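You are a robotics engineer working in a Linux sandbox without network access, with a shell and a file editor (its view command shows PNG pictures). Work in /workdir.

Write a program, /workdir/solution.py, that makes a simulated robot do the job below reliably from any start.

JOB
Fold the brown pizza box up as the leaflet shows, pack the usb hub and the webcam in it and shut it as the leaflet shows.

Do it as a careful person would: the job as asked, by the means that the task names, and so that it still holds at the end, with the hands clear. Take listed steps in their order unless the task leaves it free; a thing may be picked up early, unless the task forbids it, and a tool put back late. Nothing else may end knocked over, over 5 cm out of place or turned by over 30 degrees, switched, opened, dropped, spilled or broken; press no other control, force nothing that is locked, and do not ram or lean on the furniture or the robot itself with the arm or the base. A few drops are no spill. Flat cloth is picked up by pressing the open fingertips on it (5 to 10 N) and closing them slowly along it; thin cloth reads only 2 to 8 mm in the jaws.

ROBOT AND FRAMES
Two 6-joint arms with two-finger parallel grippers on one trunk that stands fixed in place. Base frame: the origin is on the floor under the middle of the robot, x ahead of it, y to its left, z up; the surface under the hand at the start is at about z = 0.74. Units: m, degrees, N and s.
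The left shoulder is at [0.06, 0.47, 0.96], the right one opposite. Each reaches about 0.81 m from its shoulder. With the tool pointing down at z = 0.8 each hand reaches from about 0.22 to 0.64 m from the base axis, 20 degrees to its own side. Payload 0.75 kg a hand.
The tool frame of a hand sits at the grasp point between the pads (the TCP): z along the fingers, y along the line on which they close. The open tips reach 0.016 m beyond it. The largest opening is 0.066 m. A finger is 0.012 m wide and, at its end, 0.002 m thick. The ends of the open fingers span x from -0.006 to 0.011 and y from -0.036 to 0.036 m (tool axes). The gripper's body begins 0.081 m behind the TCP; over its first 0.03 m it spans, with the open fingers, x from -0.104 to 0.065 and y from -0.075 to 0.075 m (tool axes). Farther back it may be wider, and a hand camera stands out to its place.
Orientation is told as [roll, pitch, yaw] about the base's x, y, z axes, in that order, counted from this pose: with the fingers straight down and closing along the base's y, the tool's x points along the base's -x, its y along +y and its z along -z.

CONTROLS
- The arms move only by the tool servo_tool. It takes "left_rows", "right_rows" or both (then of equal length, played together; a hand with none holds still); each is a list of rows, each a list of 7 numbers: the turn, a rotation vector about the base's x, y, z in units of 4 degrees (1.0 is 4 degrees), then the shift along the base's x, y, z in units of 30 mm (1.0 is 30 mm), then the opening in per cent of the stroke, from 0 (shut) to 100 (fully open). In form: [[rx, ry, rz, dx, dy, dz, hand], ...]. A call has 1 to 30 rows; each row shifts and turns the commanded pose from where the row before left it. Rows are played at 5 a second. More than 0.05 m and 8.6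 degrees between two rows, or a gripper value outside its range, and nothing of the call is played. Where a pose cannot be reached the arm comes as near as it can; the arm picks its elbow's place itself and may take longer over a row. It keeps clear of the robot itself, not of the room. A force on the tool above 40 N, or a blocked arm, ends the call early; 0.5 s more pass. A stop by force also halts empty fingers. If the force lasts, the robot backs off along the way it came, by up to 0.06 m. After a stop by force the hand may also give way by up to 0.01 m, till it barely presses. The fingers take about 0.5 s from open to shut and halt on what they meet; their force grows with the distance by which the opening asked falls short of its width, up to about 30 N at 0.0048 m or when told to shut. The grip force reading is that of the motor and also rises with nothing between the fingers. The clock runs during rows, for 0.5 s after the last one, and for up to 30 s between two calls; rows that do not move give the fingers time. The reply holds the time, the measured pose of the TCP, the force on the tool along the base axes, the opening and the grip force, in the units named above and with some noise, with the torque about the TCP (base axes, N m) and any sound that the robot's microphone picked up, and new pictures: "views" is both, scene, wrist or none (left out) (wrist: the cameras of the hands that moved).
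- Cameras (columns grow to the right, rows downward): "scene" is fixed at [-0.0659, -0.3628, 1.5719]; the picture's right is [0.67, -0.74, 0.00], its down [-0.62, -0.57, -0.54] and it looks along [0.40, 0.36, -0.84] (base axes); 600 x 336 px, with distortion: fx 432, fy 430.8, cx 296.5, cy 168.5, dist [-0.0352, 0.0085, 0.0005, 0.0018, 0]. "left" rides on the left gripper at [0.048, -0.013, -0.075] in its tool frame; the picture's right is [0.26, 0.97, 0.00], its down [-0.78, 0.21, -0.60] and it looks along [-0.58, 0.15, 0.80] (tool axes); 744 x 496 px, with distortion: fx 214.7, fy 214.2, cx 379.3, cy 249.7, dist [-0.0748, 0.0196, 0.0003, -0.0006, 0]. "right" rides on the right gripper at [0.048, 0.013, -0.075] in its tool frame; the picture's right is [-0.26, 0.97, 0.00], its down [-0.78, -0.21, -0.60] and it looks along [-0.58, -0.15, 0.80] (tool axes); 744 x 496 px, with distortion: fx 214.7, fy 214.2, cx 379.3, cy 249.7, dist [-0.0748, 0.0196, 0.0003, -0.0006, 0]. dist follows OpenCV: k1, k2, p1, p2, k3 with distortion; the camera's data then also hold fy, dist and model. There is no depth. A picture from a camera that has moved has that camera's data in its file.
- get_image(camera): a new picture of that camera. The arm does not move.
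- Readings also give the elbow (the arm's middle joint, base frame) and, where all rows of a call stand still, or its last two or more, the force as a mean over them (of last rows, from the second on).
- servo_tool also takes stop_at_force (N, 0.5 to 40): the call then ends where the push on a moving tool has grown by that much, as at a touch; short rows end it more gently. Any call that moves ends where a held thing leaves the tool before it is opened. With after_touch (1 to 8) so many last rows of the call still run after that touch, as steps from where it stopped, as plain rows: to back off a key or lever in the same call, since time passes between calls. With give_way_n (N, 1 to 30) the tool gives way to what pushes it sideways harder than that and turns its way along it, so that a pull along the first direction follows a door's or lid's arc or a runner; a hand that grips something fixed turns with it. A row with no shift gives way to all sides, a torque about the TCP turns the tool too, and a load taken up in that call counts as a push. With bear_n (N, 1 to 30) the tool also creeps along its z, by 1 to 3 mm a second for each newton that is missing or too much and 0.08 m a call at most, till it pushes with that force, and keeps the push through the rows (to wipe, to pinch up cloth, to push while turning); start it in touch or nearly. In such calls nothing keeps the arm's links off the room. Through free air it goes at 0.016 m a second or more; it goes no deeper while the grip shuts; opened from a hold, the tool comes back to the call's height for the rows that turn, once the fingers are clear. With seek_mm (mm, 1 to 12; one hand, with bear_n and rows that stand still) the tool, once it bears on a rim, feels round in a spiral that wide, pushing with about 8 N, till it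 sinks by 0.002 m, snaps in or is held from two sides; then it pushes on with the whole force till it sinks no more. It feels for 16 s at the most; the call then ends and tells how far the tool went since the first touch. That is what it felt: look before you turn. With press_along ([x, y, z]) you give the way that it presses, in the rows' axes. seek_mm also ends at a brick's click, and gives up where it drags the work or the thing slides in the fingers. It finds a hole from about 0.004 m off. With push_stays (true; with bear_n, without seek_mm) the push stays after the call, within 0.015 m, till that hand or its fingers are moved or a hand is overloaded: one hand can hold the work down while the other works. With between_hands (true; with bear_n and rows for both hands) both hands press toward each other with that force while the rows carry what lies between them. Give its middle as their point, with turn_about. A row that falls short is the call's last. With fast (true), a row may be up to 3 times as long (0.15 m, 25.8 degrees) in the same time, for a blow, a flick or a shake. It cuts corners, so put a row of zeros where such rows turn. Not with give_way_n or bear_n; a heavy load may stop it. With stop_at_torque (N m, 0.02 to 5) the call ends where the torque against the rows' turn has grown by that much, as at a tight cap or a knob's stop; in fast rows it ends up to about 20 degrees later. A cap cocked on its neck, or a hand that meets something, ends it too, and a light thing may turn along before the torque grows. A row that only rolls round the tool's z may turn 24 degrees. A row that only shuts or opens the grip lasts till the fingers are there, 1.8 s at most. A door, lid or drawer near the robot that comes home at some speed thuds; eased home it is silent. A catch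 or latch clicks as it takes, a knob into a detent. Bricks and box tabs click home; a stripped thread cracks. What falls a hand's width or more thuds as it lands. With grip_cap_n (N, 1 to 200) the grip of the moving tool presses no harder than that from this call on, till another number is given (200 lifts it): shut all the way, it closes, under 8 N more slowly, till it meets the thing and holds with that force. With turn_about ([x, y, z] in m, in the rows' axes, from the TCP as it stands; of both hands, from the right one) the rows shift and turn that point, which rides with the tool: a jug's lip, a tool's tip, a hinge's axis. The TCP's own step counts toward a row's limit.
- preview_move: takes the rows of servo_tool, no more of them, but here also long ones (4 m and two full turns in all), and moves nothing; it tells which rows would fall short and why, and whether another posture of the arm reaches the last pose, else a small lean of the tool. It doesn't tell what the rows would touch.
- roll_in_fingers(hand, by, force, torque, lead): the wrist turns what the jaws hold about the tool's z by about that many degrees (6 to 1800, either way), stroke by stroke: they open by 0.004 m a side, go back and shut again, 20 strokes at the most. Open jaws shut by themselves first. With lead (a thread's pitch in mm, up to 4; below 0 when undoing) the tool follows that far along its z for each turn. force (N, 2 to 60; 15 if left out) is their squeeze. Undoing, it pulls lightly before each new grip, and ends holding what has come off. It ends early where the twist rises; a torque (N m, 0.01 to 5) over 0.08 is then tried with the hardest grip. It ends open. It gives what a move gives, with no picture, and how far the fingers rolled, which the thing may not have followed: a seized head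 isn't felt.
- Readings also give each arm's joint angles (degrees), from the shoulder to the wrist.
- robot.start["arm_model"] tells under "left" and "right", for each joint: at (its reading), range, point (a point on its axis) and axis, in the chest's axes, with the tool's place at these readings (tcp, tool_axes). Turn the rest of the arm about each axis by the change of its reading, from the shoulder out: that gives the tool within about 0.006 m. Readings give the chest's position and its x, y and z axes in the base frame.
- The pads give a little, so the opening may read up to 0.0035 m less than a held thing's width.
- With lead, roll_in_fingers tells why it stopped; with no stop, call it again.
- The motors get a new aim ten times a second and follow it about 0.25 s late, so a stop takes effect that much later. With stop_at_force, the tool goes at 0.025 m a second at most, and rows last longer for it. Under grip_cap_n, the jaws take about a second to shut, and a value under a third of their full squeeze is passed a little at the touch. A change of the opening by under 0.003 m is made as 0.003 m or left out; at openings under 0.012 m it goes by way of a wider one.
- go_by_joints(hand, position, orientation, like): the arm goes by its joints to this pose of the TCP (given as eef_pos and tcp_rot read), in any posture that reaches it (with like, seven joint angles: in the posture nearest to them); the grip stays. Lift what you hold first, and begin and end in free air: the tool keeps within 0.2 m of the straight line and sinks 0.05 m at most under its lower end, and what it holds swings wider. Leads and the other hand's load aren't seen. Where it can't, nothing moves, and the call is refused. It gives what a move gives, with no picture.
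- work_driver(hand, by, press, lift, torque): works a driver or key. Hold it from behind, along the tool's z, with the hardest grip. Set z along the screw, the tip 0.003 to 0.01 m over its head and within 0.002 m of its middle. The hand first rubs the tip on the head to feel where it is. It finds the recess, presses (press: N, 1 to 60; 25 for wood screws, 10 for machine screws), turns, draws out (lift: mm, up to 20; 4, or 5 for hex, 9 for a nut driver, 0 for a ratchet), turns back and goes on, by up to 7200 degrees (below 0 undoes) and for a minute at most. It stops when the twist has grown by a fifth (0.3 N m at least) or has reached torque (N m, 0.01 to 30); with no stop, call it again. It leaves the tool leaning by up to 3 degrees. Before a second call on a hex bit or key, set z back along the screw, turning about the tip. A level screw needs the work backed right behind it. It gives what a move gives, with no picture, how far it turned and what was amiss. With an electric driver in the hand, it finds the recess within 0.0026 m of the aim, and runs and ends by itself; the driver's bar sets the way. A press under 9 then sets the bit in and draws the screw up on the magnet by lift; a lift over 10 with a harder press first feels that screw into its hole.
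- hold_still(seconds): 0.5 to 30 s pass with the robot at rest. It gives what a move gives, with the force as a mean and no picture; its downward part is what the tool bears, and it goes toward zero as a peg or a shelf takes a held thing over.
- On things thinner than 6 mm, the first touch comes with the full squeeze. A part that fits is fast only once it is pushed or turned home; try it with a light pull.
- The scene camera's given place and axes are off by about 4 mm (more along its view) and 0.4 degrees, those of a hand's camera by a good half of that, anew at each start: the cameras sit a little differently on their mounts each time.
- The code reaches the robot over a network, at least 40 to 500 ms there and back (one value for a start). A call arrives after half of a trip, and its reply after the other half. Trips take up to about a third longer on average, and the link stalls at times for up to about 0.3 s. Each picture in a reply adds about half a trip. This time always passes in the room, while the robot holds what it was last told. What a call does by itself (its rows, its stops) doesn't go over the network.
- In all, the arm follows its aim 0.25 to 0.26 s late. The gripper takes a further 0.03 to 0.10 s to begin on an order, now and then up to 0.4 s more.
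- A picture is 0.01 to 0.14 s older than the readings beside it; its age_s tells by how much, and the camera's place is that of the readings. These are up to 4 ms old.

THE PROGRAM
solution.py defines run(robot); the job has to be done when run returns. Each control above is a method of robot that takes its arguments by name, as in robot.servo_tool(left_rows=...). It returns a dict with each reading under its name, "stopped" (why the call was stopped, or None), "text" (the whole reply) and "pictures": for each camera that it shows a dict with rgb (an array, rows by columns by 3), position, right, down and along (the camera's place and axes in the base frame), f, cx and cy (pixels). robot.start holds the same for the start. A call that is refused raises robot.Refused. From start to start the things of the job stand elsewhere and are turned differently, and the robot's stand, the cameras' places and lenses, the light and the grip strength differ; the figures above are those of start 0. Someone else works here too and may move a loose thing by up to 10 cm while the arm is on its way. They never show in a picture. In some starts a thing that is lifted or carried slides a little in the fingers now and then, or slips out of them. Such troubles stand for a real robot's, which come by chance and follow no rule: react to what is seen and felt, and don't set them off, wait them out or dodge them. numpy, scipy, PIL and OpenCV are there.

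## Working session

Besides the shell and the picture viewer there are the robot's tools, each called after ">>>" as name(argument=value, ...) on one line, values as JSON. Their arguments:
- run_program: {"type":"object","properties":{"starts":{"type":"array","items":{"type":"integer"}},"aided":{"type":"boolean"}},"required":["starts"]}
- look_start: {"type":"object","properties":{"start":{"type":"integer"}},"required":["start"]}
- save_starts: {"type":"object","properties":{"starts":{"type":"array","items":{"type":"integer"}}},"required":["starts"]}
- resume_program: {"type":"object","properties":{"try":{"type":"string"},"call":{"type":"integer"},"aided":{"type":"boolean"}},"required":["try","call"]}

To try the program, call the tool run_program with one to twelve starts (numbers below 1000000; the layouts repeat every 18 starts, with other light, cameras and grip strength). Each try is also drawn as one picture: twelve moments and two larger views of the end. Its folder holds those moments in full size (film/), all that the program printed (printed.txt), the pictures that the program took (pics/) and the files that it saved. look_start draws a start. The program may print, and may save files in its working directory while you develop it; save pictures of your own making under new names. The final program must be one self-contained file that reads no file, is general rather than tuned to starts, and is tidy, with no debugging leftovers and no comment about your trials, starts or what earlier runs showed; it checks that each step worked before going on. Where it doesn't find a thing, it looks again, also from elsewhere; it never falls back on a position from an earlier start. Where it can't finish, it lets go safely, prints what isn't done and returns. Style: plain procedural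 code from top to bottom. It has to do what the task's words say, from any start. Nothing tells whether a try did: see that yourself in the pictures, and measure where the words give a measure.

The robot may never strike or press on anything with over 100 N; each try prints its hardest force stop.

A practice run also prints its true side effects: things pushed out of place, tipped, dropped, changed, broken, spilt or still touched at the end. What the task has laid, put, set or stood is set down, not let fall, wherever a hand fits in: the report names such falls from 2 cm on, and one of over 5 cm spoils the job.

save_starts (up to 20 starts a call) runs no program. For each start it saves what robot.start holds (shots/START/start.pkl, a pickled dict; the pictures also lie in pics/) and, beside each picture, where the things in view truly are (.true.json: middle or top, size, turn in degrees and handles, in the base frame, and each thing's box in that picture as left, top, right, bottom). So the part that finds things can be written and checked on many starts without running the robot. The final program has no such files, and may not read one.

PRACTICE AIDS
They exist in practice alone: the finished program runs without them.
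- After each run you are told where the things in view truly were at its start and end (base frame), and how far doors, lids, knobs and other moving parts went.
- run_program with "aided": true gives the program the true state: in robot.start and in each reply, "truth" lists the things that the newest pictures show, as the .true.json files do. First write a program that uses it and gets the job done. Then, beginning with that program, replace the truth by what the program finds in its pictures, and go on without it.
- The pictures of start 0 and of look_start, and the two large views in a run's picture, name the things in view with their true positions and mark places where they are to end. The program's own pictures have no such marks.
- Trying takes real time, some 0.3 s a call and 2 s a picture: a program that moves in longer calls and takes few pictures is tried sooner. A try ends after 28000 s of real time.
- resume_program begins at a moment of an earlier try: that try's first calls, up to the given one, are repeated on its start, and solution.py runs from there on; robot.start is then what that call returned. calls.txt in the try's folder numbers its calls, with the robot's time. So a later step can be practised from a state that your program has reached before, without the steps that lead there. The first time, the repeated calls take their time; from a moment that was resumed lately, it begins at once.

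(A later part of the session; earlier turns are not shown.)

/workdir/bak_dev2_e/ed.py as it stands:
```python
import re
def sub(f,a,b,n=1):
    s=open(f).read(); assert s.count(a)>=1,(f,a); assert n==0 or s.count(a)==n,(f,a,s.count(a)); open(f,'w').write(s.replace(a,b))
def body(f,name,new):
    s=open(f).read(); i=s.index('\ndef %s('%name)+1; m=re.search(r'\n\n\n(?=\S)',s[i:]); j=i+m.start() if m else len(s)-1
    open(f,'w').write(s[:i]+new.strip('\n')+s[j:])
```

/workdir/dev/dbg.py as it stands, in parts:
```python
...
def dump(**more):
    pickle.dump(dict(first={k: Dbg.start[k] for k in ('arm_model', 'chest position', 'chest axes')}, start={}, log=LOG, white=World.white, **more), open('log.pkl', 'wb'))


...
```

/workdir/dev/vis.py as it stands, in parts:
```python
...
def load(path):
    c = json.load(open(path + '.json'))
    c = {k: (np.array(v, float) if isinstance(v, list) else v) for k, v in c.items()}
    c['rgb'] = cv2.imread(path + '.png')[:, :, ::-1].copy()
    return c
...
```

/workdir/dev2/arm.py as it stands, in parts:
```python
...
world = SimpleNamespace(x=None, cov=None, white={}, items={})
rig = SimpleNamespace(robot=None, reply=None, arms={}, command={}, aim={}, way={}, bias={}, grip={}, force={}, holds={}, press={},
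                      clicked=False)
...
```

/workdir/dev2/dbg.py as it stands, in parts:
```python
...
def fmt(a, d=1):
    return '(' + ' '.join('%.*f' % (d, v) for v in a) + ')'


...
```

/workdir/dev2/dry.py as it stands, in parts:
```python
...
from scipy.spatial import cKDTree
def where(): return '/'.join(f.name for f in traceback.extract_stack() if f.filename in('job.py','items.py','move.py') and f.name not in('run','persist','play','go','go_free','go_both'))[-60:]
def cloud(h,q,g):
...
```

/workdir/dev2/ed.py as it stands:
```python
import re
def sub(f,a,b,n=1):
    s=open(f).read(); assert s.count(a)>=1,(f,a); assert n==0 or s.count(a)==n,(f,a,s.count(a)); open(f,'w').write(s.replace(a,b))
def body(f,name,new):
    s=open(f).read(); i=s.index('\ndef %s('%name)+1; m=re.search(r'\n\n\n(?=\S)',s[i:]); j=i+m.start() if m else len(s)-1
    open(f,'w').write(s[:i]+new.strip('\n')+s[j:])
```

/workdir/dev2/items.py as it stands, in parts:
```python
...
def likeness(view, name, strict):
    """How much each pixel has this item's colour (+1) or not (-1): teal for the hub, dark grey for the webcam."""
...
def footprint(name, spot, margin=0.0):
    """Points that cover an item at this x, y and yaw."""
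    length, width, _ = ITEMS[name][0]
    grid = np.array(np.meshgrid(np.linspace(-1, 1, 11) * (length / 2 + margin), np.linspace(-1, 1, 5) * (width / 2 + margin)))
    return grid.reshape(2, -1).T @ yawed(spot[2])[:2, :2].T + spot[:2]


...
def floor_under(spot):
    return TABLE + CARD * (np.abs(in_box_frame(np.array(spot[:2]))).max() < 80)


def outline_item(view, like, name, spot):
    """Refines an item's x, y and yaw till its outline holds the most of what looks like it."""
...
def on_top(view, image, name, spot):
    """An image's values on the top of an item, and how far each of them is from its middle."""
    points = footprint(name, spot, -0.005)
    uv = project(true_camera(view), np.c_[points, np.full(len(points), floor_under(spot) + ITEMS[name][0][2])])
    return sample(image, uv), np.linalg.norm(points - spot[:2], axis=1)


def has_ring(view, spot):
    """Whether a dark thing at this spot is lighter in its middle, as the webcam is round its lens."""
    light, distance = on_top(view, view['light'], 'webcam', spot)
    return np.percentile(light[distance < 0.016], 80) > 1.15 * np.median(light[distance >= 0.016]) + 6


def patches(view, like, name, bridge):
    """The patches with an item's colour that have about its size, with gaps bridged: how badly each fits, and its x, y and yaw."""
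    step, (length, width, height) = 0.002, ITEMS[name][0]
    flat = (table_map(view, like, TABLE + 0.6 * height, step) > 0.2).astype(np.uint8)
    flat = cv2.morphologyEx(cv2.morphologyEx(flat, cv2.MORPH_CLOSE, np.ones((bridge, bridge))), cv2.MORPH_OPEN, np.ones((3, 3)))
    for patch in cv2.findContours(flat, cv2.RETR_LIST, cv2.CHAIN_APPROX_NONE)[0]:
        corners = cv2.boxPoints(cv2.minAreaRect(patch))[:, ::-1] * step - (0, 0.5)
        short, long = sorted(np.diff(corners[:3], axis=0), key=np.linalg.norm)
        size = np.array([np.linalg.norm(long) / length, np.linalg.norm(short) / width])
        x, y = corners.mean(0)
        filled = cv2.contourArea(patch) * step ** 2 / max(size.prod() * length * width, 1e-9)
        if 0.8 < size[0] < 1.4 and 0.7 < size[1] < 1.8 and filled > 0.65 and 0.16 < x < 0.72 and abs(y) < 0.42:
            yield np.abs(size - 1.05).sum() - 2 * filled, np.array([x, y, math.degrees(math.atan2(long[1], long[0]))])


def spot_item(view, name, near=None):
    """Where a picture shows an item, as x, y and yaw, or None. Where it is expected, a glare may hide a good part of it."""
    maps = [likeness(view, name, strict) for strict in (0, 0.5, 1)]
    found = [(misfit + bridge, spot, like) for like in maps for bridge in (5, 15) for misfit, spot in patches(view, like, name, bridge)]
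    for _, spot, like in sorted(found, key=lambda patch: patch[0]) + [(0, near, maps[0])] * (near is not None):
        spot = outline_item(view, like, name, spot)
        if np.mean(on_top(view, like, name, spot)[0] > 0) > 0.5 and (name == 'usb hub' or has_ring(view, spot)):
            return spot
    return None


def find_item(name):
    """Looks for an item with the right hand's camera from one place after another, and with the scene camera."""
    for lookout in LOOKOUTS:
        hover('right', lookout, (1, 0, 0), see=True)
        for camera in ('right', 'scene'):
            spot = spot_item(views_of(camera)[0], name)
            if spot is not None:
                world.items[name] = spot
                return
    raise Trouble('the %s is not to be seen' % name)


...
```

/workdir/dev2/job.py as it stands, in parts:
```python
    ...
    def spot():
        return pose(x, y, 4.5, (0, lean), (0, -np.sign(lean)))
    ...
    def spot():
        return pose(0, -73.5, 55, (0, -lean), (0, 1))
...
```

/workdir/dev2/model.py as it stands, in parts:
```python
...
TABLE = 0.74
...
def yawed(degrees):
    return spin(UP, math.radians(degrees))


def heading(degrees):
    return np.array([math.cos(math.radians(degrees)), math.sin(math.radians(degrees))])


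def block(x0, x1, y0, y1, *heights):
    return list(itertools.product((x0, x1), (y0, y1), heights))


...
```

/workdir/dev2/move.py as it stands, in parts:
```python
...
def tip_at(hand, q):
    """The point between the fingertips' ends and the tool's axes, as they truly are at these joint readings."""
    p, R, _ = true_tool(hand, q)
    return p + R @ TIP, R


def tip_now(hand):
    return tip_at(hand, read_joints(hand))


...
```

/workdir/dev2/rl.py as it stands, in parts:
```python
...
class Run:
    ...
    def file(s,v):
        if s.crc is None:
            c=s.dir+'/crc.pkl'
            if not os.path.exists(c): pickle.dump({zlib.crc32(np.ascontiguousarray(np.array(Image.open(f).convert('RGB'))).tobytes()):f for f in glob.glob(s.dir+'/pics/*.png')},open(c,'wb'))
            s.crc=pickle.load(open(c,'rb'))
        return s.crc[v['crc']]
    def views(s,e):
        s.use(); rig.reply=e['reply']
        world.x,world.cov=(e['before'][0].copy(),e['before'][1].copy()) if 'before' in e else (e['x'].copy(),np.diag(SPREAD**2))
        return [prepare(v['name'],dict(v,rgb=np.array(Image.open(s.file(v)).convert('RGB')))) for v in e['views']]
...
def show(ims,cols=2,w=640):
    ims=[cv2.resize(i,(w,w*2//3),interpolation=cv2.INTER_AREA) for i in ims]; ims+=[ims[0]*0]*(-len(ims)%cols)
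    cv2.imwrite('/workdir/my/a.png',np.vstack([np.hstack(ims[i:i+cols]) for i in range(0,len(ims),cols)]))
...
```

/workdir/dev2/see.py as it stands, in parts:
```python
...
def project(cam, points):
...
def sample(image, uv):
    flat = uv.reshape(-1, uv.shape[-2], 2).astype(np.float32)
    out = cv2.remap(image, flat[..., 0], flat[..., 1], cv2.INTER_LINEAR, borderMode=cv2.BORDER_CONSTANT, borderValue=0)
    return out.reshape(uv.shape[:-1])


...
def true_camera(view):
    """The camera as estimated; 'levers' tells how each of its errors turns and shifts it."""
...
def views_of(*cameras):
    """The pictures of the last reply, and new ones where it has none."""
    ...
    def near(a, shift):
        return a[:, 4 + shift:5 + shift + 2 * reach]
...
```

```bash
cd /workdir/dev2; python3 rl.py 083_start106 4 42 | grep -E "item webcam|#(1[89]|2[0-4]) " | cut -c1-150; echo; python3 rl.py 083_start105 157 222 | grep -E "item webcam|pick|draw" | cut -c1-150 | head -50
```

```text
   item webcam right (447 -84 107) (442 -80 749 -71 0) 007_right.png
#18 make_room/free_spot 45 r tip(67 -303 237) off(-0 1 -3) rot(0.4 0.5 -0.1) F(-4 -7 -2)/(0 0 0) w65.9 
#19 make_room/free_spot 47 r tip(204 -302 231) off(3 -2 1) rot(-0.2 0.3 -0.1) F(-9 -11 -4)/(0 0 0) w65.9 
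#20 make_room/free_spot 49 r tip(24 -376 235) off(-1 1 5) rot(0.4 -0.8 0.3) F(3 8 2)/(0 0 0) w65.9 
#21 make_room/bring/pick 54 r tip(135 -233 81) off(-3 -5 -8) rot(-0.9 2.2 -0.1) F(-6 -9 1)/(0 0 0) w54.0 
   item webcam right (444 -80 109) (442 -80 749 -71 0) 028_right.png
#22 make_room/bring/pick 57 r tip(133 -224 41) off(-0 1 2) rot(0.1 -0.1 0.3) F(1 -1 3)/(0 0 0) w54.0 
   item webcam right None (442 -80 749 -71 0) 030_right.png
#23 make_room/bring/pick 60 r tip(133 -226 86) off(-0 -2 -5) rot(-0.6 0.1 0.0) F(1 2 -6)/(0 0 0) w54.0 
#24 bring/pick/find_item 64 r tip(69 -301 244) off(1 3 4) rot(1.8 -1.7 -0.0) F(6 10 2)/(0 0 0) w65.9 
   item webcam right (443 -83 113) (442 -80 749 -71 0) 033_right.png
   item webcam right (443 -80 109) (442 -80 749 -71 0) 034_right.png
   item webcam right None (442 -80 749 -71 0) 036_right.png
   item webcam right (443 -83 110) (442 -80 749 -71 0) 039_right.png
   item webcam right (443 -80 109) (442 -80 749 -71 0) 040_right.png
   item webcam right None (442 -80 749 -71 0) 042_right.png
   item webcam right (444 -83 111) (442 -80 749 -71 0) 044_right.png
   item webcam right (443 -80 109) (442 -80 749 -71 0) 046_right.png
   item webcam right None (442 -80 749 -71 0) 048_right.png
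   item webcam right (443 -83 110) (442 -80 749 -71 0) 050_right.png
   item webcam right (443 -81 108) (442 -80 749 -71 0) 052_right.png
   item webcam right None (442 -80 749 -71 0) 053_right.png
   item webcam right (443 -83 111) (442 -80 749 -71 0) 056_right.png

#159 raise_lid/withdraw 509 r tip(-2 -94 91) off(-2 0 -0) rot(-0.0 -0.4 0.4) F(6 6 -4)/(0 0 0) w60.5 
#162 pack/bring/pick 519 r tip(221 -213 84) off(-4 -3 -5) rot(0.0 0.5 -0.2) F(-12 -8 0)/(0 0 0) w58.1 
#163 pack/bring/pick 521 r tip(226 -208 41) off(1 1 2) rot(0.1 -0.3 0.1) F(3 0 3)/(0 0 0) w58.1 
#164 pack/bring/pick 524 r tip(223 -208 1) off(-1 1 -3) rot(0.1 -0.1 0.3) F(5 3 7)/(0 0 0) w57.6 
#165 pack/bring/pick 526 r tip(222 -206 1) off(-2 2 -3) rot(0.2 -0.3 -0.2) F(-4 -3 5)/(0 0 0) w33.4 
   item webcam right (294 -144 1) (286 -140 749 -179 0) 210_right.png
#171 pack/bring/pick 544 r tip(-59 -193 90) off(-2 -3 1) rot(0.1 0.1 0.0) F(1 1 3)/(0 0 0) w54.0 
   item webcam right (292 -144 1) (286 -140 749 -179 0) 211_right.png
#172 pack/bring/pick 546 r tip(-60 -192 40) off(-2 -2 1) rot(0.1 -0.1 -0.1) F(1 2 4)/(0 0 0) w54.0 
   item webcam right (283 -141 1) (267 -139 750 -178 0) 212_right.png
#173 pack/bring/pick 548 r tip(-69 -188 87) off(-0 -0 -2) rot(-0.6 0.0 0.3) F(-0 -1 -6)/(0 0 0) w54.0 
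   item webcam right (224 -138 4) (220 -135 749 -175 0) 213_right.png
#174 pack/bring/pick 556 r tip(-124 -185 90) off(3 -1 1) rot(-1.7 1.3 -0.5) F(-3 -7 1)/(0 0 0) w54.0 
   item webcam right (223 -137 5) (220 -135 749 -175 0) 215_right.png
#175 pack/bring/pick 558 r tip(-129 -184 43) off(-1 0 4) rot(0.1 -0.2 0.3) F(1 2 2)/(0 0 0) w54.0 
   item webcam right None (220 -135 749 -175 0) 216_right.png
#176 pack/bring/pick 560 r tip(-129 -184 91) off(-1 0 -1) rot(-0.1 0.1 0.3) F(-1 -1 -4)/(0 0 0) w54.0 
#177 bring/pick/find_item 566 r tip(11 -181 235) off(2 5 -5) rot(2.0 -1.1 0.5) F(1 2 -4)/(0 0 0) w66.0 
   item webcam right None (220 -135 749 -175 0) 218_right.png
   item webcam scene (222 -138 8) (220 -135 749 -175 0) 219_scene.png
#179 pack/bring/pick 574 r tip(-129 -186 91) off(-0 -0 2) rot(-2.0 1.0 -0.1) F(1 3 2)/(0 0 0) w54.0 
   item webcam right (223 -137 5) (220 -135 749 -175 0) 220_right.png
#180 pack/bring/pick 576 r tip(-127 -186 42) off(0 -2 3) rot(-0.1 -0.3 0.3) F(1 2 4)/(0 0 0) w54.0 
   item webcam right None (220 -135 749 -175 0) 221_right.png
#181 pack/bring/pick 578 r tip(-126 -185 91) off(1 1 -0) rot(0.0 -0.0 -0.3) F(-1 -1 -6)/(0 0 0) w54.0 
#182 bring/pick/find_item 584 r tip(10 -181 237) off(1 5 -3) rot(2.0 -0.7 0.8) F(-1 -1 -5)/(0 0 0) w66.0 
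   item webcam right None (220 -135 749 -175 0) 223_right.png
   item webcam scene None (220 -135 749 -175 0) 224_scene.png
#184 bring/pick/find_item 587 r tip(139 -218 226) off(-0 -4 -4) rot(0.2 0.2 -0.4) F(-11 -7 -4)/(0 0 0) w66.0 
   item webcam right None (220 -135 749 -175 0) 225_right.png
   item webcam scene None (220 -135 749 -175 0) 226_scene.png
#186 bring/pick/find_item 591 r tip(-45 -239 240) off(5 7 10) rot(0.5 -0.7 0.7) F(5 7 1)/(0 0 0) w66.0 
   item webcam right (225 -140 6) (220 -135 749 -175 0) 227_right.png
#187 pack/bring/pick 598 r tip(-129 -192 86) off(-3 -5 -3) rot(-2.7 1.0 -0.2) F(-0 -0 2)/(0 0 0) w54.0 
   item webcam right None (220 -135 749 -175 0) 228_right.png
#188 pack/bring/pick 600 r tip(-130 -191 136) off(-1 1 -0) rot(0.0 0.1 0.2) F(0 0 -5)/(0 0 0) w54.0 
#189 bring/pick/find_item 607 r tip(11 -184 237) off(2 2 -3) rot(1.7 -1.2 0.6) F(-7 -6 -4)/(0 0 0) w66.0 
   item webcam right None (220 -135 749 -175 0) 230_right.png
   item webcam scene (222 -139 12) (220 -135 749 -175 0) 231_scene.png
#191 pack/bring/pick 614 r tip(-128 -186 93) off(-0 1 4) rot(-1.9 0.8 -0.2) F(1 1 3)/(0 0 0) w54.0 
   item webcam right None (220 -135 749 -175 0) 232_right.png
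#192 pack/bring/pick 616 r tip(-130 -187 141) off(-1 -1 -2) rot(0.0 0.2 -0.0) F(0 0 -5)/(0 0 0) w54.0 
#193 bring/pick/find_item 622 r tip(11 -182 238) off(2 3 -2) rot(1.9 -1.2 0.7) F(-6 -7 -3)/(0 0 0) w66.0 
   item webcam right None (220 -135 749 -175 0) 234_right.png
   item webcam scene None (220 -135 749 -175 0) 235_scene.png
#195 bring/pick/find_item 625 r tip(140 -217 227) off(1 -3 -3) rot(-0.2 0.1 -0.4) F(-10 -6 -4)/(0 0 0) w66.0 
   item webcam right None (220 -135 749 -175 0) 236_right.png
   item webcam scene None (220 -135 749 -175 0) 237_scene.png
#197 bring/pick/find_item 628 r tip(-48 -242 238) off(2 4 8) rot(0.5 -0.7 0.2) F(6 6 2)/(0 0 0) w66.0 
   item webcam right (225 -140 5) (220 -135 749 -175 0) 238_right.png
```

```bash
cd /workdir/dev2; cat > /tmp/v3.py <<'EOF'
import sys; sys.path.insert(0,'/workdir/dev2')
from rl import *
ims=[]
for name,files in (('083_start106',('030_right',)),('083_start105',('216_right','218_right','228_right'))):
    R=Run(name)
    for e in R.log:
        if e['kind']=='item' and any(R.file(e['views'][0]).endswith(f+'.png') for f in files):
            v=R.views(e)[0]; t=e['truth']['webcam']; spot=e['near'] if e['near'] is not None else np.array([0.224,-0.139,5])
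            im=np.ascontiguousarray(v['rgb'][...,::-1]).copy()
            for strict in (0,0.5,1):
                like=likeness(v,'webcam',strict); s=outline_item(v,like,'webcam',spot); light,dist=on_top(v,v['light'],'webcam',s)
                print(name,R.file(e['views'][0])[-13:],strict,fmt(s*(1000,1000,1),0),'cover %.2f'%np.mean(on_top(v,like,'webcam',s)[0]>0),'ring %.0f %.0f'%(np.percentile(light[dist<0.016],80),np.median(light[dist>=0.016])),'white %.0f'%np.percentile(v['light'],92),len(list(patches(v,like,'webcam',5))))
            uv=project(true_camera(v),np.array(block(-.037,.037,-.015,.015,0.019))@yawed(spot[2]).T+(*spot[:2],TABLE))
            for p in uv: cv2.circle(im,tuple(int(a) for a in p),2,(0,255,0),-1)
            ims.append(im)
show(ims,2,560)
EOF
python3 /tmp/v3.py
```

```text
083_start106 030_right.png 0 (443 -82 107) cover 0.98 ring 40 36 white 181 1
083_start106 030_right.png 0.5 (442 -81 108) cover 0.91 ring 41 35 white 181 1
083_start106 030_right.png 1 (443 -78 109) cover 0.91 ring 39 37 white 181 1
083_start105 216_right.png 0 (224 -138 5) cover 0.95 ring 32 25 white 164 0
083_start105 216_right.png 0.5 (223 -138 5) cover 0.96 ring 29 23 white 164 0
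083_start105 216_right.png 1 (211 -138 5) cover 0.95 ring 25 31 white 164 0
083_start105 218_right.png 0 (225 -138 5) cover 0.40 ring 70 23 white 171 0
083_start105 218_right.png 0.5 (224 -137 2) cover 0.33 ring 39 19 white 171 0
083_start105 218_right.png 1 (187 -124 26) cover 0.00 ring 0 0 white 171 0
083_start105 228_right.png 0 (223 -138 5) cover 0.95 ring 48 37 white 166 0
083_start105 228_right.png 0.5 (223 -138 5) cover 0.95 ring 50 37 white 166 0
083_start105 228_right.png 1 (203 -139 4) cover 0.89 ring 31 36 white 166 0
```

View /workdir/my/a.png

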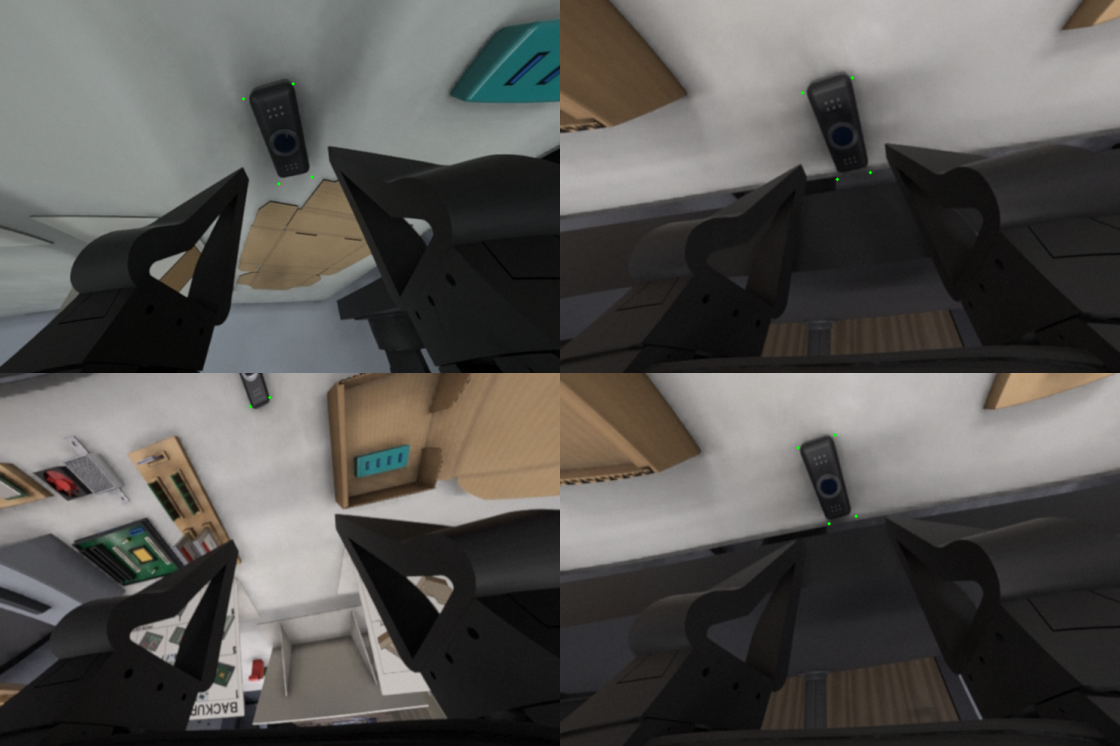

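```bash
cd /workdir/dev2; cat > /tmp/v4.py <<'EOF'
import sys; sys.path.insert(0,'/workdir/dev2')
from rl import *
import os
def feats(v,spot):
    like=likeness(v,'webcam',0); s=outline_item(v,like,'webcam',spot); light,dist=on_top(v,v['light'],'webcam',s)
    pts=footprint('webcam',s,0.013).reshape(5,11,2)[[0,-1],2:-2].reshape(-1,2)
    uv=project(true_camera(v),np.c_[pts,np.full(len(pts),floor_under(s)+0.01)])
    side=sample(v['light'],uv).reshape(2,-1); op=sample(v['open'],uv)
    return np.mean(on_top(v,like,'webcam',s)[0]>0), (np.percentile(light[dist<0.016],80)-6)/np.median(light[dist>=0.016]), np.median(side,1).min()/np.median(light), np.median(side,1).max()/np.median(light), np.linalg.norm(s[:2]-spot[:2])*1000
out=[]; rng=np.random.default_rng(int(sys.argv[1]))
for d in sorted(glob.glob('/workdir/runs/083_start*')+glob.glob('/workdir/runs/07[58]_start*'))[int(sys.argv[1])::2]:
    R=Run(os.path.basename(d)); k=0
    for e in R.log:
        if e['kind']=='item' and e['name']=='webcam' and e['near'] is not None and 'webcam' in e['truth']:
            t=np.array(e['truth']['webcam']); k+=1
            if k>9: break
            if np.linalg.norm(t[:2]-e['near'][:2])>0.015: continue
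            v=R.views(e)[0]
            out.append((1,*feats(v,e['near']),d[-11:],e['call']))
            a=rng.uniform(0,360); n=e['near']+np.r_[0.075*heading(a),0]
            out.append((0,*feats(v,n),d[-11:],e['call']))
pickle.dump(out,open('/tmp/v4_%s.pkl'%sys.argv[1],'wb'))
EOF
(python3 /tmp/v4.py 0 & python3 /tmp/v4.py 1; wait); python3 - <<'EOF'
import pickle,numpy as np
o=pickle.load(open('/tmp/v4_0.pkl','rb'))+pickle.load(open('/tmp/v4_1.pkl','rb'))
P=[x for x in o if x[0]]; N=[x for x in o if not x[0] and x[1]>0.5]
print(len(P),len(N))
for i,n in enumerate(('cover','ring','sidemin','sidemax','moved')): print(n,np.round(np.percentile([x[i+1] for x in P],[0,2,5,10,50,100]),2))
for x in sorted(P,key=lambda x:x[3])[:8]: print('P',np.round(x[1:6],2),x[6:])
for x in sorted(N,key=lambda x:-x[3])[:14]: print('N',np.round(x[1:6],2),x[6:])
EOF
```

```text
125 39
cover [0.75 0.84 0.85 0.89 0.96 1.  ]
ring [0.69 0.85 0.97 1.13 1.75 3.29]
sidemin [1.16 1.29 1.5  1.67 2.48 4.5 ]
sidemax [1.4  1.63 1.76 1.84 2.63 4.78]
moved [ 0.05  0.49  0.73  1.17  3.65 10.95]
P [0.91 1.62 1.16 1.76 8.51] ('075_start63', 159)
P [0.91 1.85 1.22 1.57 2.64] ('075_start54', 190)
P [0.85 1.54 1.27 1.63 0.73] ('075_start62', 163)
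P [0.91 1.9  1.3  1.4  5.49] ('083_start99', 185)
P [0.91 1.83 1.34 1.63 0.05] ('078_start82', 176)
P [0.85 2.18 1.43 1.7  1.6 ] ('078_start72', 158)
P [0.84 1.38 1.5  2.12 3.73] ('83_start101', 192)
P [0.87 1.5  1.52 1.84 6.58] ('075_start65', 235)
N [ 1.    1.22  4.56  4.89 75.88] ('078_start73', 26)
N [ 0.98  1.15  3.99  4.13 76.38] ('83_start105', 12)
N [ 0.98  0.99  3.88  4.   74.49] ('83_start106', 30)
N [ 0.96  1.29  3.87  3.93 73.42] ('083_start91', 22)
N [ 1.    1.    3.85  4.11 76.13] ('83_start105', 20)
N [ 1.    0.68  3.81  4.   72.33] ('075_start63', 153)
N [ 1.    1.01  3.74  3.84 73.78] ('83_start105', 16)
N [ 1.    0.68  3.69  3.81 75.49] ('83_start105', 24)
N [ 0.96  1.46  3.18  3.19 74.09] ('075_start68', 189)
N [ 0.98  1.54  2.83  2.95 67.77] ('075_start56', 21)
N [ 1.    1.86  2.78  2.82 76.51] ('083_start99', 178)
N [ 1.    1.64  2.73  2.84 71.51] ('078_start73', 33)
N [ 0.98  1.72  2.66  2.74 81.7 ] ('075_start56', 22)
N [ 0.95  1.8   2.61  2.67 75.77] ('075_start67', 17)/tmp/v4.py:9: RuntimeWarning: divide by zero encountered in scalar divide
  return np.mean(on_top(v,like,'webcam',s)[0]>0), (np.percentile(light[dist<0.016],80)-6)/np.median(light[dist>=0.016]), np.median(side,1).min()/np.median(light), np.median(side,1).max()/np.median(light), np.linalg.norm(s[:2]-spot[:2])*1000
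/tmp/v4.py:9: RuntimeWarning: invalid value encountered in scalar divide
  return np.mean(on_top(v,like,'webcam',s)[0]>0), (np.percentile(light[dist<0.016],80)-6)/np.median(light[dist>=0.016]), np.median(side,1).min()/np.median(light), np.median(side,1).max()/np.median(light), np.linalg.norm(s[:2]-spot[:2])*1000
/tmp/v4.py:9: RuntimeWarning: divide by zero encountered in scalar divide
  return np.mean(on_top(v,like,'webcam',s)[0]>0), (np.percentile(light[dist<0.016],80)-6)/np.median(light[dist>=0.016]), np.median(side,1).min()/np.median(light), np.median(side,1).max()/np.median(light), np.linalg.norm(s[:2]-spot[:2])*1000
/tmp/v4.py:9: RuntimeWarning: invalid value encountered in scalar divide
  return np.mean(on_top(v,like,'webcam',s)[0]>0), (np.percentile(light[dist<0.016],80)-6)/np.median(light[dist>=0.016]), np.median(side,1).min()/np.median(light), np.median(side,1).max()/np.median(light), np.linalg.norm(s[:2]-spot[:2])*1000
```

```bash
cd /workdir/dev2; python3 - <<'EOF'
import pickle,numpy as np
o=pickle.load(open('/tmp/v4_0.pkl','rb'))+pickle.load(open('/tmp/v4_1.pkl','rb'))
P=[x for x in o if x[0]]; N=[x for x in o if not x[0] and x[1]>0.5 and x[5]<60]
print('union misses',[np.round(x[1:6],2) for x in P if not (x[2]>1.15 or x[3]>1.5)]); print('ring misses sidemin',np.round(sorted(x[3] for x in P if x[2]<=1.15),1))
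for x in sorted(N,key=lambda x:-x[3])[:10]: print('N',np.round(x[1:6],2),x[6:])
EOF
cat > /tmp/e6.py <<'EOF'
import sys; sys.path.insert(0,'/workdir/dev2')
from ed import *
sub('items.py','''def patches(view''','''def stands_out(view, spot):
    """Whether a dark thing at this spot has much lighter ground along both of its sides, as a shadow has not."""
    sides = footprint('webcam', spot, 0.013).reshape(5, 11, 2)[[0, -1], 2:-2].reshape(-1, 2)
    ground = sample(view['light'], project(true_camera(view), np.c_[sides, np.full(len(sides), floor_under(spot) + 0.01)]))
    return np.median(ground.reshape(2, -1), axis=1).min() > 1.5 * np.median(on_top(view, view['light'], 'webcam', spot)[0])


def patches(view''')
body('items.py','spot_item','''def spot_item(view, name, near=None):
    """Where a picture shows an item, as x, y and yaw, or None. Where it is expected, glare or shadow may hide a good part of it."""
    maps = [likeness(view, name, strict) for strict in (0, 0.5, 1)]
    found = [(misfit + bridge, spot, like) for like in maps for bridge in (5, 15) for misfit, spot in patches(view, like, name, bridge)]
    for _, spot, like in sorted(found, key=lambda patch: patch[0]) + [(0, near, maps[0])] * (near is not None):
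        spot = outline_item(view, like, name, spot)
        expected = near is not None and np.linalg.norm(spot[:2] - near[:2]) < 0.04
        if np.mean(on_top(view, like, name, spot)[0] > 0) > 0.5:
            if name == 'usb hub' or has_ring(view, spot) or expected and stands_out(view, spot):
                return spot
    return None
''')
sub('items.py',"spot = spot_item(views_of(camera)[0], name)\n","spot = spot_item(views_of(camera)[0], name, world.items.get(name) if camera == 'right' else None)\n")
EOF
python3 /tmp/e6.py; cat /tmp/v2.py
```

```text
union misses []
ring misses sidemin [2.5 2.6 2.9 3.8 3.8 3.8 3.8 3.9 3.9 3.9 3.9 3.9 4.  4.5]
import sys; sys.path.insert(0,'/workdir/dev2')
from rl import *
import time
rng=np.random.default_rng(0); st={}
for name in sys.argv[1:]:
    try: R=Run(name)
    except Exception as ex: print(name,ex); continue
    for e in R.log:
        if e['kind']!='item': continue
        t=e['truth'].get(e['name'])
        if not t: continue
        v=R.views(e)[0]; T=np.array([t[0],t[1],t[3]])
        def cls(s):
            if s is None: return 'none'
            return 'ok' if np.hypot(*(s[:2]-T[:2]))<.016 and abs((s[2]-T[2]+90)%180-90)<8 else 'BAD'
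        a=spot_item(v,e['name']); old=cls(e['spot']); new=cls(a); k=(e['name'],v['name'],e['where'].split('/')[-1],old,new)
        if new!='ok':
            b=spot_item(v,e['name'],T+rng.normal(0,1,3)*(.005,.005,4)); k+=(cls(b),)
            if new=='BAD' or cls(b)=='BAD' or old=='ok': print(name,e['call'],k,a if a is None else fmt(a*(1000,1000,1),0),b if b is None else fmt(b*(1000,1000,1),0),fmt(T*(1000,1000,1),0))
        st[k]=st.get(k,0)+1
for k in sorted(st): print(k,st[k])
```

```bash
cd /workdir/dev2; (python3 /tmp/v2.py 083_start106 > /tmp/o1.txt &  python3 /tmp/v2.py 083_start105 > /tmp/o2.txt; wait); cat /tmp/o1.txt /tmp/o2.txt; python3 rl.py 083_start92 236 244 | cut -c1-200;  python3 rl.py 083_start101 240 248 | cut -c1-200; python3 rl.py 083_start91 29 41 | cut -c1-150 | grep -v back_off
```

```text
('usb hub', 'right', 'bring', 'ok', 'ok') 1
('usb hub', 'right', 'find_item', 'ok', 'ok') 4
('usb hub', 'right', 'pick', 'ok', 'ok') 2
('webcam', 'right', 'find_item', 'ok', 'ok') 24
('webcam', 'right', 'pick', 'none', 'none', 'ok') 20
('webcam', 'right', 'pick', 'ok', 'ok') 20
083_start105 174 ('webcam', 'right', 'pick', 'ok', 'none', 'ok') None (223 -137 -175) (220 -135 -175)
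083_start105 179 ('webcam', 'right', 'pick', 'ok', 'none', 'ok') None (223 -137 -175) (220 -135 -175)
083_start105 198 ('webcam', 'right', 'pick', 'ok', 'none', 'ok') None (224 -138 -175) (220 -135 -175)
083_start105 219 ('webcam', 'right', 'find_item', 'none', 'none', 'BAD') None (201 -137 -174) (220 -135 -175)
083_start105 238 ('webcam', 'right', 'pick', 'ok', 'none', 'ok') None (224 -138 -174) (220 -135 -175)
083_start105 246 ('webcam', 'right', 'pick', 'ok', 'none', 'ok') None (224 -137 -175) (220 -135 -175)
083_start105 254 ('webcam', 'right', 'pick', 'ok', 'none', 'ok') None (224 -137 -174) (220 -135 -175)
083_start105 262 ('webcam', 'right', 'pick', 'ok', 'none', 'ok') None (224 -138 -174) (220 -135 -175)
083_start105 270 ('webcam', 'right', 'pick', 'ok', 'none', 'ok') None (224 -138 -174) (220 -135 -175)
083_start105 294 ('webcam', 'right', 'pick', 'ok', 'none', 'ok') None (223 -136 -175) (220 -135 -175)
083_start105 309 ('webcam', 'right', 'pick', 'ok', 'none', 'ok') None (224 -138 -175) (220 -135 -175)
083_start105 338 ('webcam', 'right', 'pick', 'ok', 'none', 'ok') None (223 -136 -175) (220 -135 -175)
('usb hub', 'right', 'bring', 'ok', 'ok') 1
('usb hub', 'right', 'find_item', 'ok', 'ok') 5
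('usb hub', 'right', 'pick', 'ok', 'ok') 2
('webcam', 'right', 'bring', 'ok', 'ok') 1
('webcam', 'right', 'find_item', 'none', 'none', 'BAD') 1
('webcam', 'right', 'find_item', 'none', 'none', 'none') 38
('webcam', 'right', 'find_item', 'none', 'none', 'ok') 2
('webcam', 'right', 'find_item', 'ok', 'ok') 17
('webcam', 'right', 'pick', 'none', 'none', 'ok') 19
('webcam', 'right', 'pick', 'ok', 'none', 'ok') 11
('webcam', 'right', 'pick', 'ok', 'ok') 8
('webcam', 'scene', 'find_item', 'none', 'none', 'ok') 35
('webcam', 'scene', 'find_item', 'ok', 'ok') 6
#236 id/lower_lid/tip_lid 787 l tip(-2 61 69) off(-2 -4 -1) rot(0.1 -0.7 -0.2) F(-4 5 4)/(-0 -1 -1) w66.1 
#237 d/tuck_flap/withdraw 788 r tip(-2 -119 101) off(1 0 -0) rot(0.5 -0.2 -0.1) F(6 6 -5)/(0 0 0) w60.4 
#238 /lower_lid/tuck_flap 792 r tip(-1 -93 170) off(-1 0 -2) rot(-0.1 -0.5 -1.4) F(-1 -1 -6)/(0 0 0) w0.0 
   L89 r 0.90/118 box(360 56 1)(359 56 1 0) lid 54/53 flap 66/65
#239 /lower_lid/tuck_flap 797 r tip(-1 -73 144) off(-1 -1 1) rot(0.3 -0.2 0.2) F(-5 -5 2)/(0 0 0) w0.0 
#240 /lower_lid/tuck_flap 798 r tip(-0 -63 133) off(-0 -0 -1) rot(-0.1 0.2 -0.0) F(-6 -7 2)/(0 0 0) w0.0 
#241 /lower_lid/tuck_flap 801 l tip(-3 57 70) off(-3 -8 -0) rot(-0.3 -1.0 -0.5) F(-4 7 4)/(0 -5 -1) w66.1 r tip(-4 -49 120) off(-4 3 -3) rot(-0.3 0.3 0.2) F(-4 -8 3)/(0 4 -2) w0.0 
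#242 /lower_lid/tuck_flap 806 l tip(-4 45 54) off(-4 -10 0) rot(-0.8 -0.9 -0.3) F(-3 7 5)/(0 -5 -4) w65.7 r tip(-9 -63 58) off(-9 8 2) rot(0.5 0.1 1.0) F(1 -2 3)/(0 5 -0) w0.0 
#243 /lower_lid/tuck_flap 808 l tip(-4 47 50) off(-4 -7 -2) rot(-0.8 -0.8 -0.7) F(-2 1 4)/(0 -1 -4) w63.1 r tip(1 -111 79) off(1 1 0) rot(0.1 -0.0 0.2) F(6 6 -6)/(0 0 0) w0.0 
   L90 r 0.45/77 box(359 55 1)(358 47 2 0) lid 82/85
   L91 sr 0.76/250 box(359 49 2)(358 47 2 0) lid 73/85
   L92 sr 0.90/243 box(358 46 1)(358 47 2 0) lid 72/85
#240 id/lower_lid/tip_lid 777 l tip(1 61 72) off(1 -3 2) rot(-0.0 -0.6 -0.0) F(-5 4 3)/(0 -1 -1) w65.9 
#241 d/tuck_flap/withdraw 779 r tip(-2 -118 101) off(-1 2 0) rot(0.1 0.2 -0.1) F(5 5 -5)/(0 0 0) w60.2 
#242 /lower_lid/tuck_flap 783 r tip(4 -94 169) off(4 -1 -2) rot(-0.3 -0.5 -1.5) F(1 2 -5)/(0 0 0) w0.0 
   L86 r 0.93/124 box(359 57 -2)(352 56 -2 0) lid 54/54 flap 66/63
#243 /lower_lid/tuck_flap 788 r tip(-1 -72 141) off(-1 1 0) rot(0.3 -0.4 0.2) F(-5 -5 3)/(0 0 0) w0.0 
#244 /lower_lid/tuck_flap 789 r tip(1 -65 132) off(1 -1 -0) rot(0.1 0.1 0.1) F(-5 -6 3)/(0 0 0) w0.0 
#245 /lower_lid/tuck_flap 792 l tip(-2 58 71) off(-2 -7 1) rot(-0.1 -0.6 -0.6) F(-3 7 2)/(0 -5 -1) w66.0 r tip(-4 -50 121) off(-4 3 -1) rot(-0.1 0.2 -0.0) F(-6 -9 3)/(-0 4 -2) w0.0 
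#246 /lower_lid/tuck_flap 797 l tip(-2 46 58) off(-2 -9 3) rot(-0.7 -0.9 -0.2) F(-2 5 5)/(0 -5 -4) w65.9 r tip(-9 -64 60) off(-9 7 4) rot(0.5 -0.2 1.0) F(1 -1 2)/(-0 4 -0) w0.0 
#247 /lower_lid/tuck_flap 799 l tip(-2 47 52) off(-2 -7 0) rot(-0.2 -0.9 -0.5) F(-1 0 4)/(0 -1 -4) w63.0 r tip(-1 -109 80) off(-1 3 2) rot(0.4 -0.1 0.3) F(5 5 -6)/(0 0 0) w0.0 
   L87 r 0.39/69 box(358 55 -2)(350 47 -2 0) lid 74/84
   L88 rs 0.87/216 box(358 50 -1)(350 47 -2 0) lid 81/84
   L89 rs 0.93/211 box(356 49 -2)(350 47 -2 0) lid 81/84
#29 ank/hold_down/aim_at 80 l tip(0 72 72) off(0 -1 0) rot(-0.7 1.0 0.2) F(1 -1 3)/(0 0 0) w54.0 
   L9 l 0.82/109 box(392 167 -5)(391 166 -5 0) 
#30 lace_blank/hold_down 82 l tip(-2 56 5) off(-2 1 0) rot(0.0 0.2 -0.3) F(-5 4 21)/(0 0 -12) w53.6 
   L10 l 0.70/80 box(393 167 -6)(391 166 -5 0) 
#31 es/place_blank/slide 86 l tip(-45 -16 5) off(-1 5 1) rot(-0.1 -0.1 -1.1) F(-2 0 3)/(-3 -5 -11) w54.0 stopped in row 14 (left hand): the force on t
#38  99 r tip(-4 -307 240) off(-0 1 -0) rot(0.4 -0.0 -0.2) F(-7 -8 -3)/(0 0 0) w66.0 
#39  103 l tip(-20 89 290) off(2 -2 0) rot(1.3 -0.0 0.1) F(1 -2 -5)/(0 0 0) w66.0 
   L11 lrs 0.12/433 box(392 167 -5)(350 102 -6 0) side+ 91/nan side- 0/nan
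   L12 lsr 0.13/434 box(392 167 -5)(350 102 -6 0) side+ 91/nan side- 0/nan
   L13 lsr 0.94/467 box(354 103 -6)(350 102 -6 0) side+ -0/nan side- 0/nan
```

```bash
cd /workdir/dev2; cat > /tmp/r9.py <<'EOF'
import sys; sys.path.insert(0,'/workdir/dev2')
from rl import *
import os
for d in sorted(glob.glob('/workdir/runs/083_start*')+glob.glob('/workdir/runs/07[58]_start*')):
    R=Run(os.path.basename(d)); prev=None
    for e in R.log:
        if e['kind']=='move' and 'left' in e['hands']:
            rig.reply=e['reply']; world.x=e['x']; t=tip_now('left')[0]; F=np.array(e['reply']['left_contact_force'])
            if e['where'].endswith('place_blank/slide') and prev is not None and np.linalg.norm(tip_at('left',e['hands']['left']['aim'])[0]-prev[0])>0.035:
                print(d[-11:],'from',fmt(prev[0][:2]*1000,0),'by',fmt((t-prev[0])*1000,0),'F0',fmt(prev[1],0),'cmd',fmt(e['hands']['left']['force'],0),'F',fmt(F,0),'lag',fmt((t-tip_at('left',e['hands']['left']['aim'])[0])*1000,0),'STOP'*bool(e['reply']['stopped']))
            prev=t,F
EOF
python3 /tmp/r9.py; python3 rl.py 083_start92 L 92
```

```text
075_start54 from (338 163) by (34 -6 1) F0 (-3 4 19) cmd (5 -1 -13) F (3 -1 4) lag (-28 7 -0) STOP
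075_start56 from (364 215) by (-25 -50 -1) F0 (-4 3 19) cmd (-2 -5 -13) F (1 9 20) lag (2 1 -0) 
075_start56 from (335 167) by (35 -5 -0) F0 (-8 7 20) cmd (5 -1 -13) F (-14 4 24) lag (-2 -1 0) 
075_start56 from (331 157) by (26 -2 0) F0 (-5 6 19) cmd (5 -0 -13) F (0 -0 4) lag (-37 5 -1) STOP
075_start58 from (385 174) by (-50 -27 -2) F0 (-2 4 22) cmd (-5 -3 -12) F (8 -2 8) lag (-8 -3 1) 
075_start58 from (335 154) by (63 -4 -0) F0 (-8 9 24) cmd (5 -0 -9) F (-12 3 18) lag (-1 0 0) 
075_start62 from (374 133) by (-38 22 0) F0 (-6 7 20) cmd (-5 3 -17) F (8 -6 14) lag (-5 5 0) 
075_start62 from (330 157) by (59 -4 -0) F0 (-2 4 22) cmd (5 -0 -10) F (2 -1 4) lag (-10 3 -0) STOP
075_start63 from (454 188) by (-93 -34 -1) F0 (-10 7 24) cmd (-5 -2 -12) F (9 -1 9) lag (-7 -3 1) 
075_start65 from (431 144) by (-74 19 -0) F0 (-4 4 20) cmd (-5 1 -17) F (9 -5 12) lag (-4 3 0) 
075_start65 from (336 160) by (64 -8 0) F0 (-2 4 24) cmd (5 -0 -9) F (-12 4 18) lag (1 1 -0) 
075_start67 from (399 153) by (-61 -1 -1) F0 (-6 7 22) cmd (-5 0 -15) F (10 -4 9) lag (-5 2 0) 
075_start68 from (475 86) by (-104 74 -0) F0 (-6 6 20) cmd (-4 3 -18) F (10 -7 12) lag (-3 4 0) 
075_start68 from (340 163) by (9 -3 0) F0 (-2 4 21) cmd (5 -1 -11) F (1 0 4) lag (-50 10 -0) STOP
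078_start73 from (394 221) by (-35 -45 0) F0 (-5 3 17) cmd (-3 -5 -14) F (2 -1 2) lag (12 26 -0) STOP
078_start77 from (456 288) by (-130 -147 -1) F0 (-2 2 19) cmd (-4 -4 -14) F (3 -0 4) lag (-18 -7 -1) 
078_start78 from (292 142) by (104 9 -0) F0 (-1 2 22) cmd (5 0 -7) F (-11 2 16) lag (3 2 -0) 
078_start79 from (321 216) by (17 -58 1) F0 (-6 8 29) cmd (2 -5 -1) F (-4 5 4) lag (-1 -6 2) 
078_start82 from (321 163) by (74 -10 -0) F0 (-4 6 22) cmd (5 -1 -6) F (-9 4 12) lag (5 2 1) 
078_start86 from (473 86) by (-102 74 -0) F0 (-3 3 22) cmd (-4 3 -16) F (10 -7 11) lag (-4 4 -1) 
83_start101 from (431 144) by (-74 18 -1) F0 (-2 3 22) cmd (-5 1 -16) F (10 -4 12) lag (-4 2 1) 
83_start103 from (403 160) by (-63 -8 -0) F0 (-5 4 20) cmd (-5 -1 -15) F (8 -1 11) lag (-4 2 -0) 
83_start107 from (479 298) by (-113 -145 0) F0 (-8 3 22) cmd (-3 -4 -12) F (-2 8 12) lag (-9 -3 -0) 
083_start91 from (396 224) by (-49 -68 -0) F0 (-5 4 21) cmd (-3 -4 -11) F (-2 1 3) lag (-0 5 1) STOP
083_start92 from (366 216) by (-30 -54 -0) F0 (-3 3 21) cmd (-3 -5 -10) F (0 9 18) lag (-2 -1 -1) 
083_start92 from (332 165) by (54 -5 -0) F0 (-7 6 15) cmd (5 -1 -7) F (-9 3 13) lag (2 3 -1) 
083_start93 from (401 177) by (-67 -28 -0) F0 (-5 5 22) cmd (-5 -2 -13) F (7 -1 9) lag (-9 -2 0) 
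083_start95 from (461 291) by (-130 -146 -1) F0 (0 0 19) cmd (-4 -4 -14) F (1 5 6) lag (-13 -3 0) 
083_start99 from (454 187) by (-93 -31 -1) F0 (-4 4 21) cmd (-5 -2 -14) F (8 -1 11) lag (-7 -2 -1) 
083_start99 from (330 156) by (74 -2 -0) F0 (0 0 22) cmd (5 -0 -7) F (-10 5 17) lag (4 3 -1) 
```

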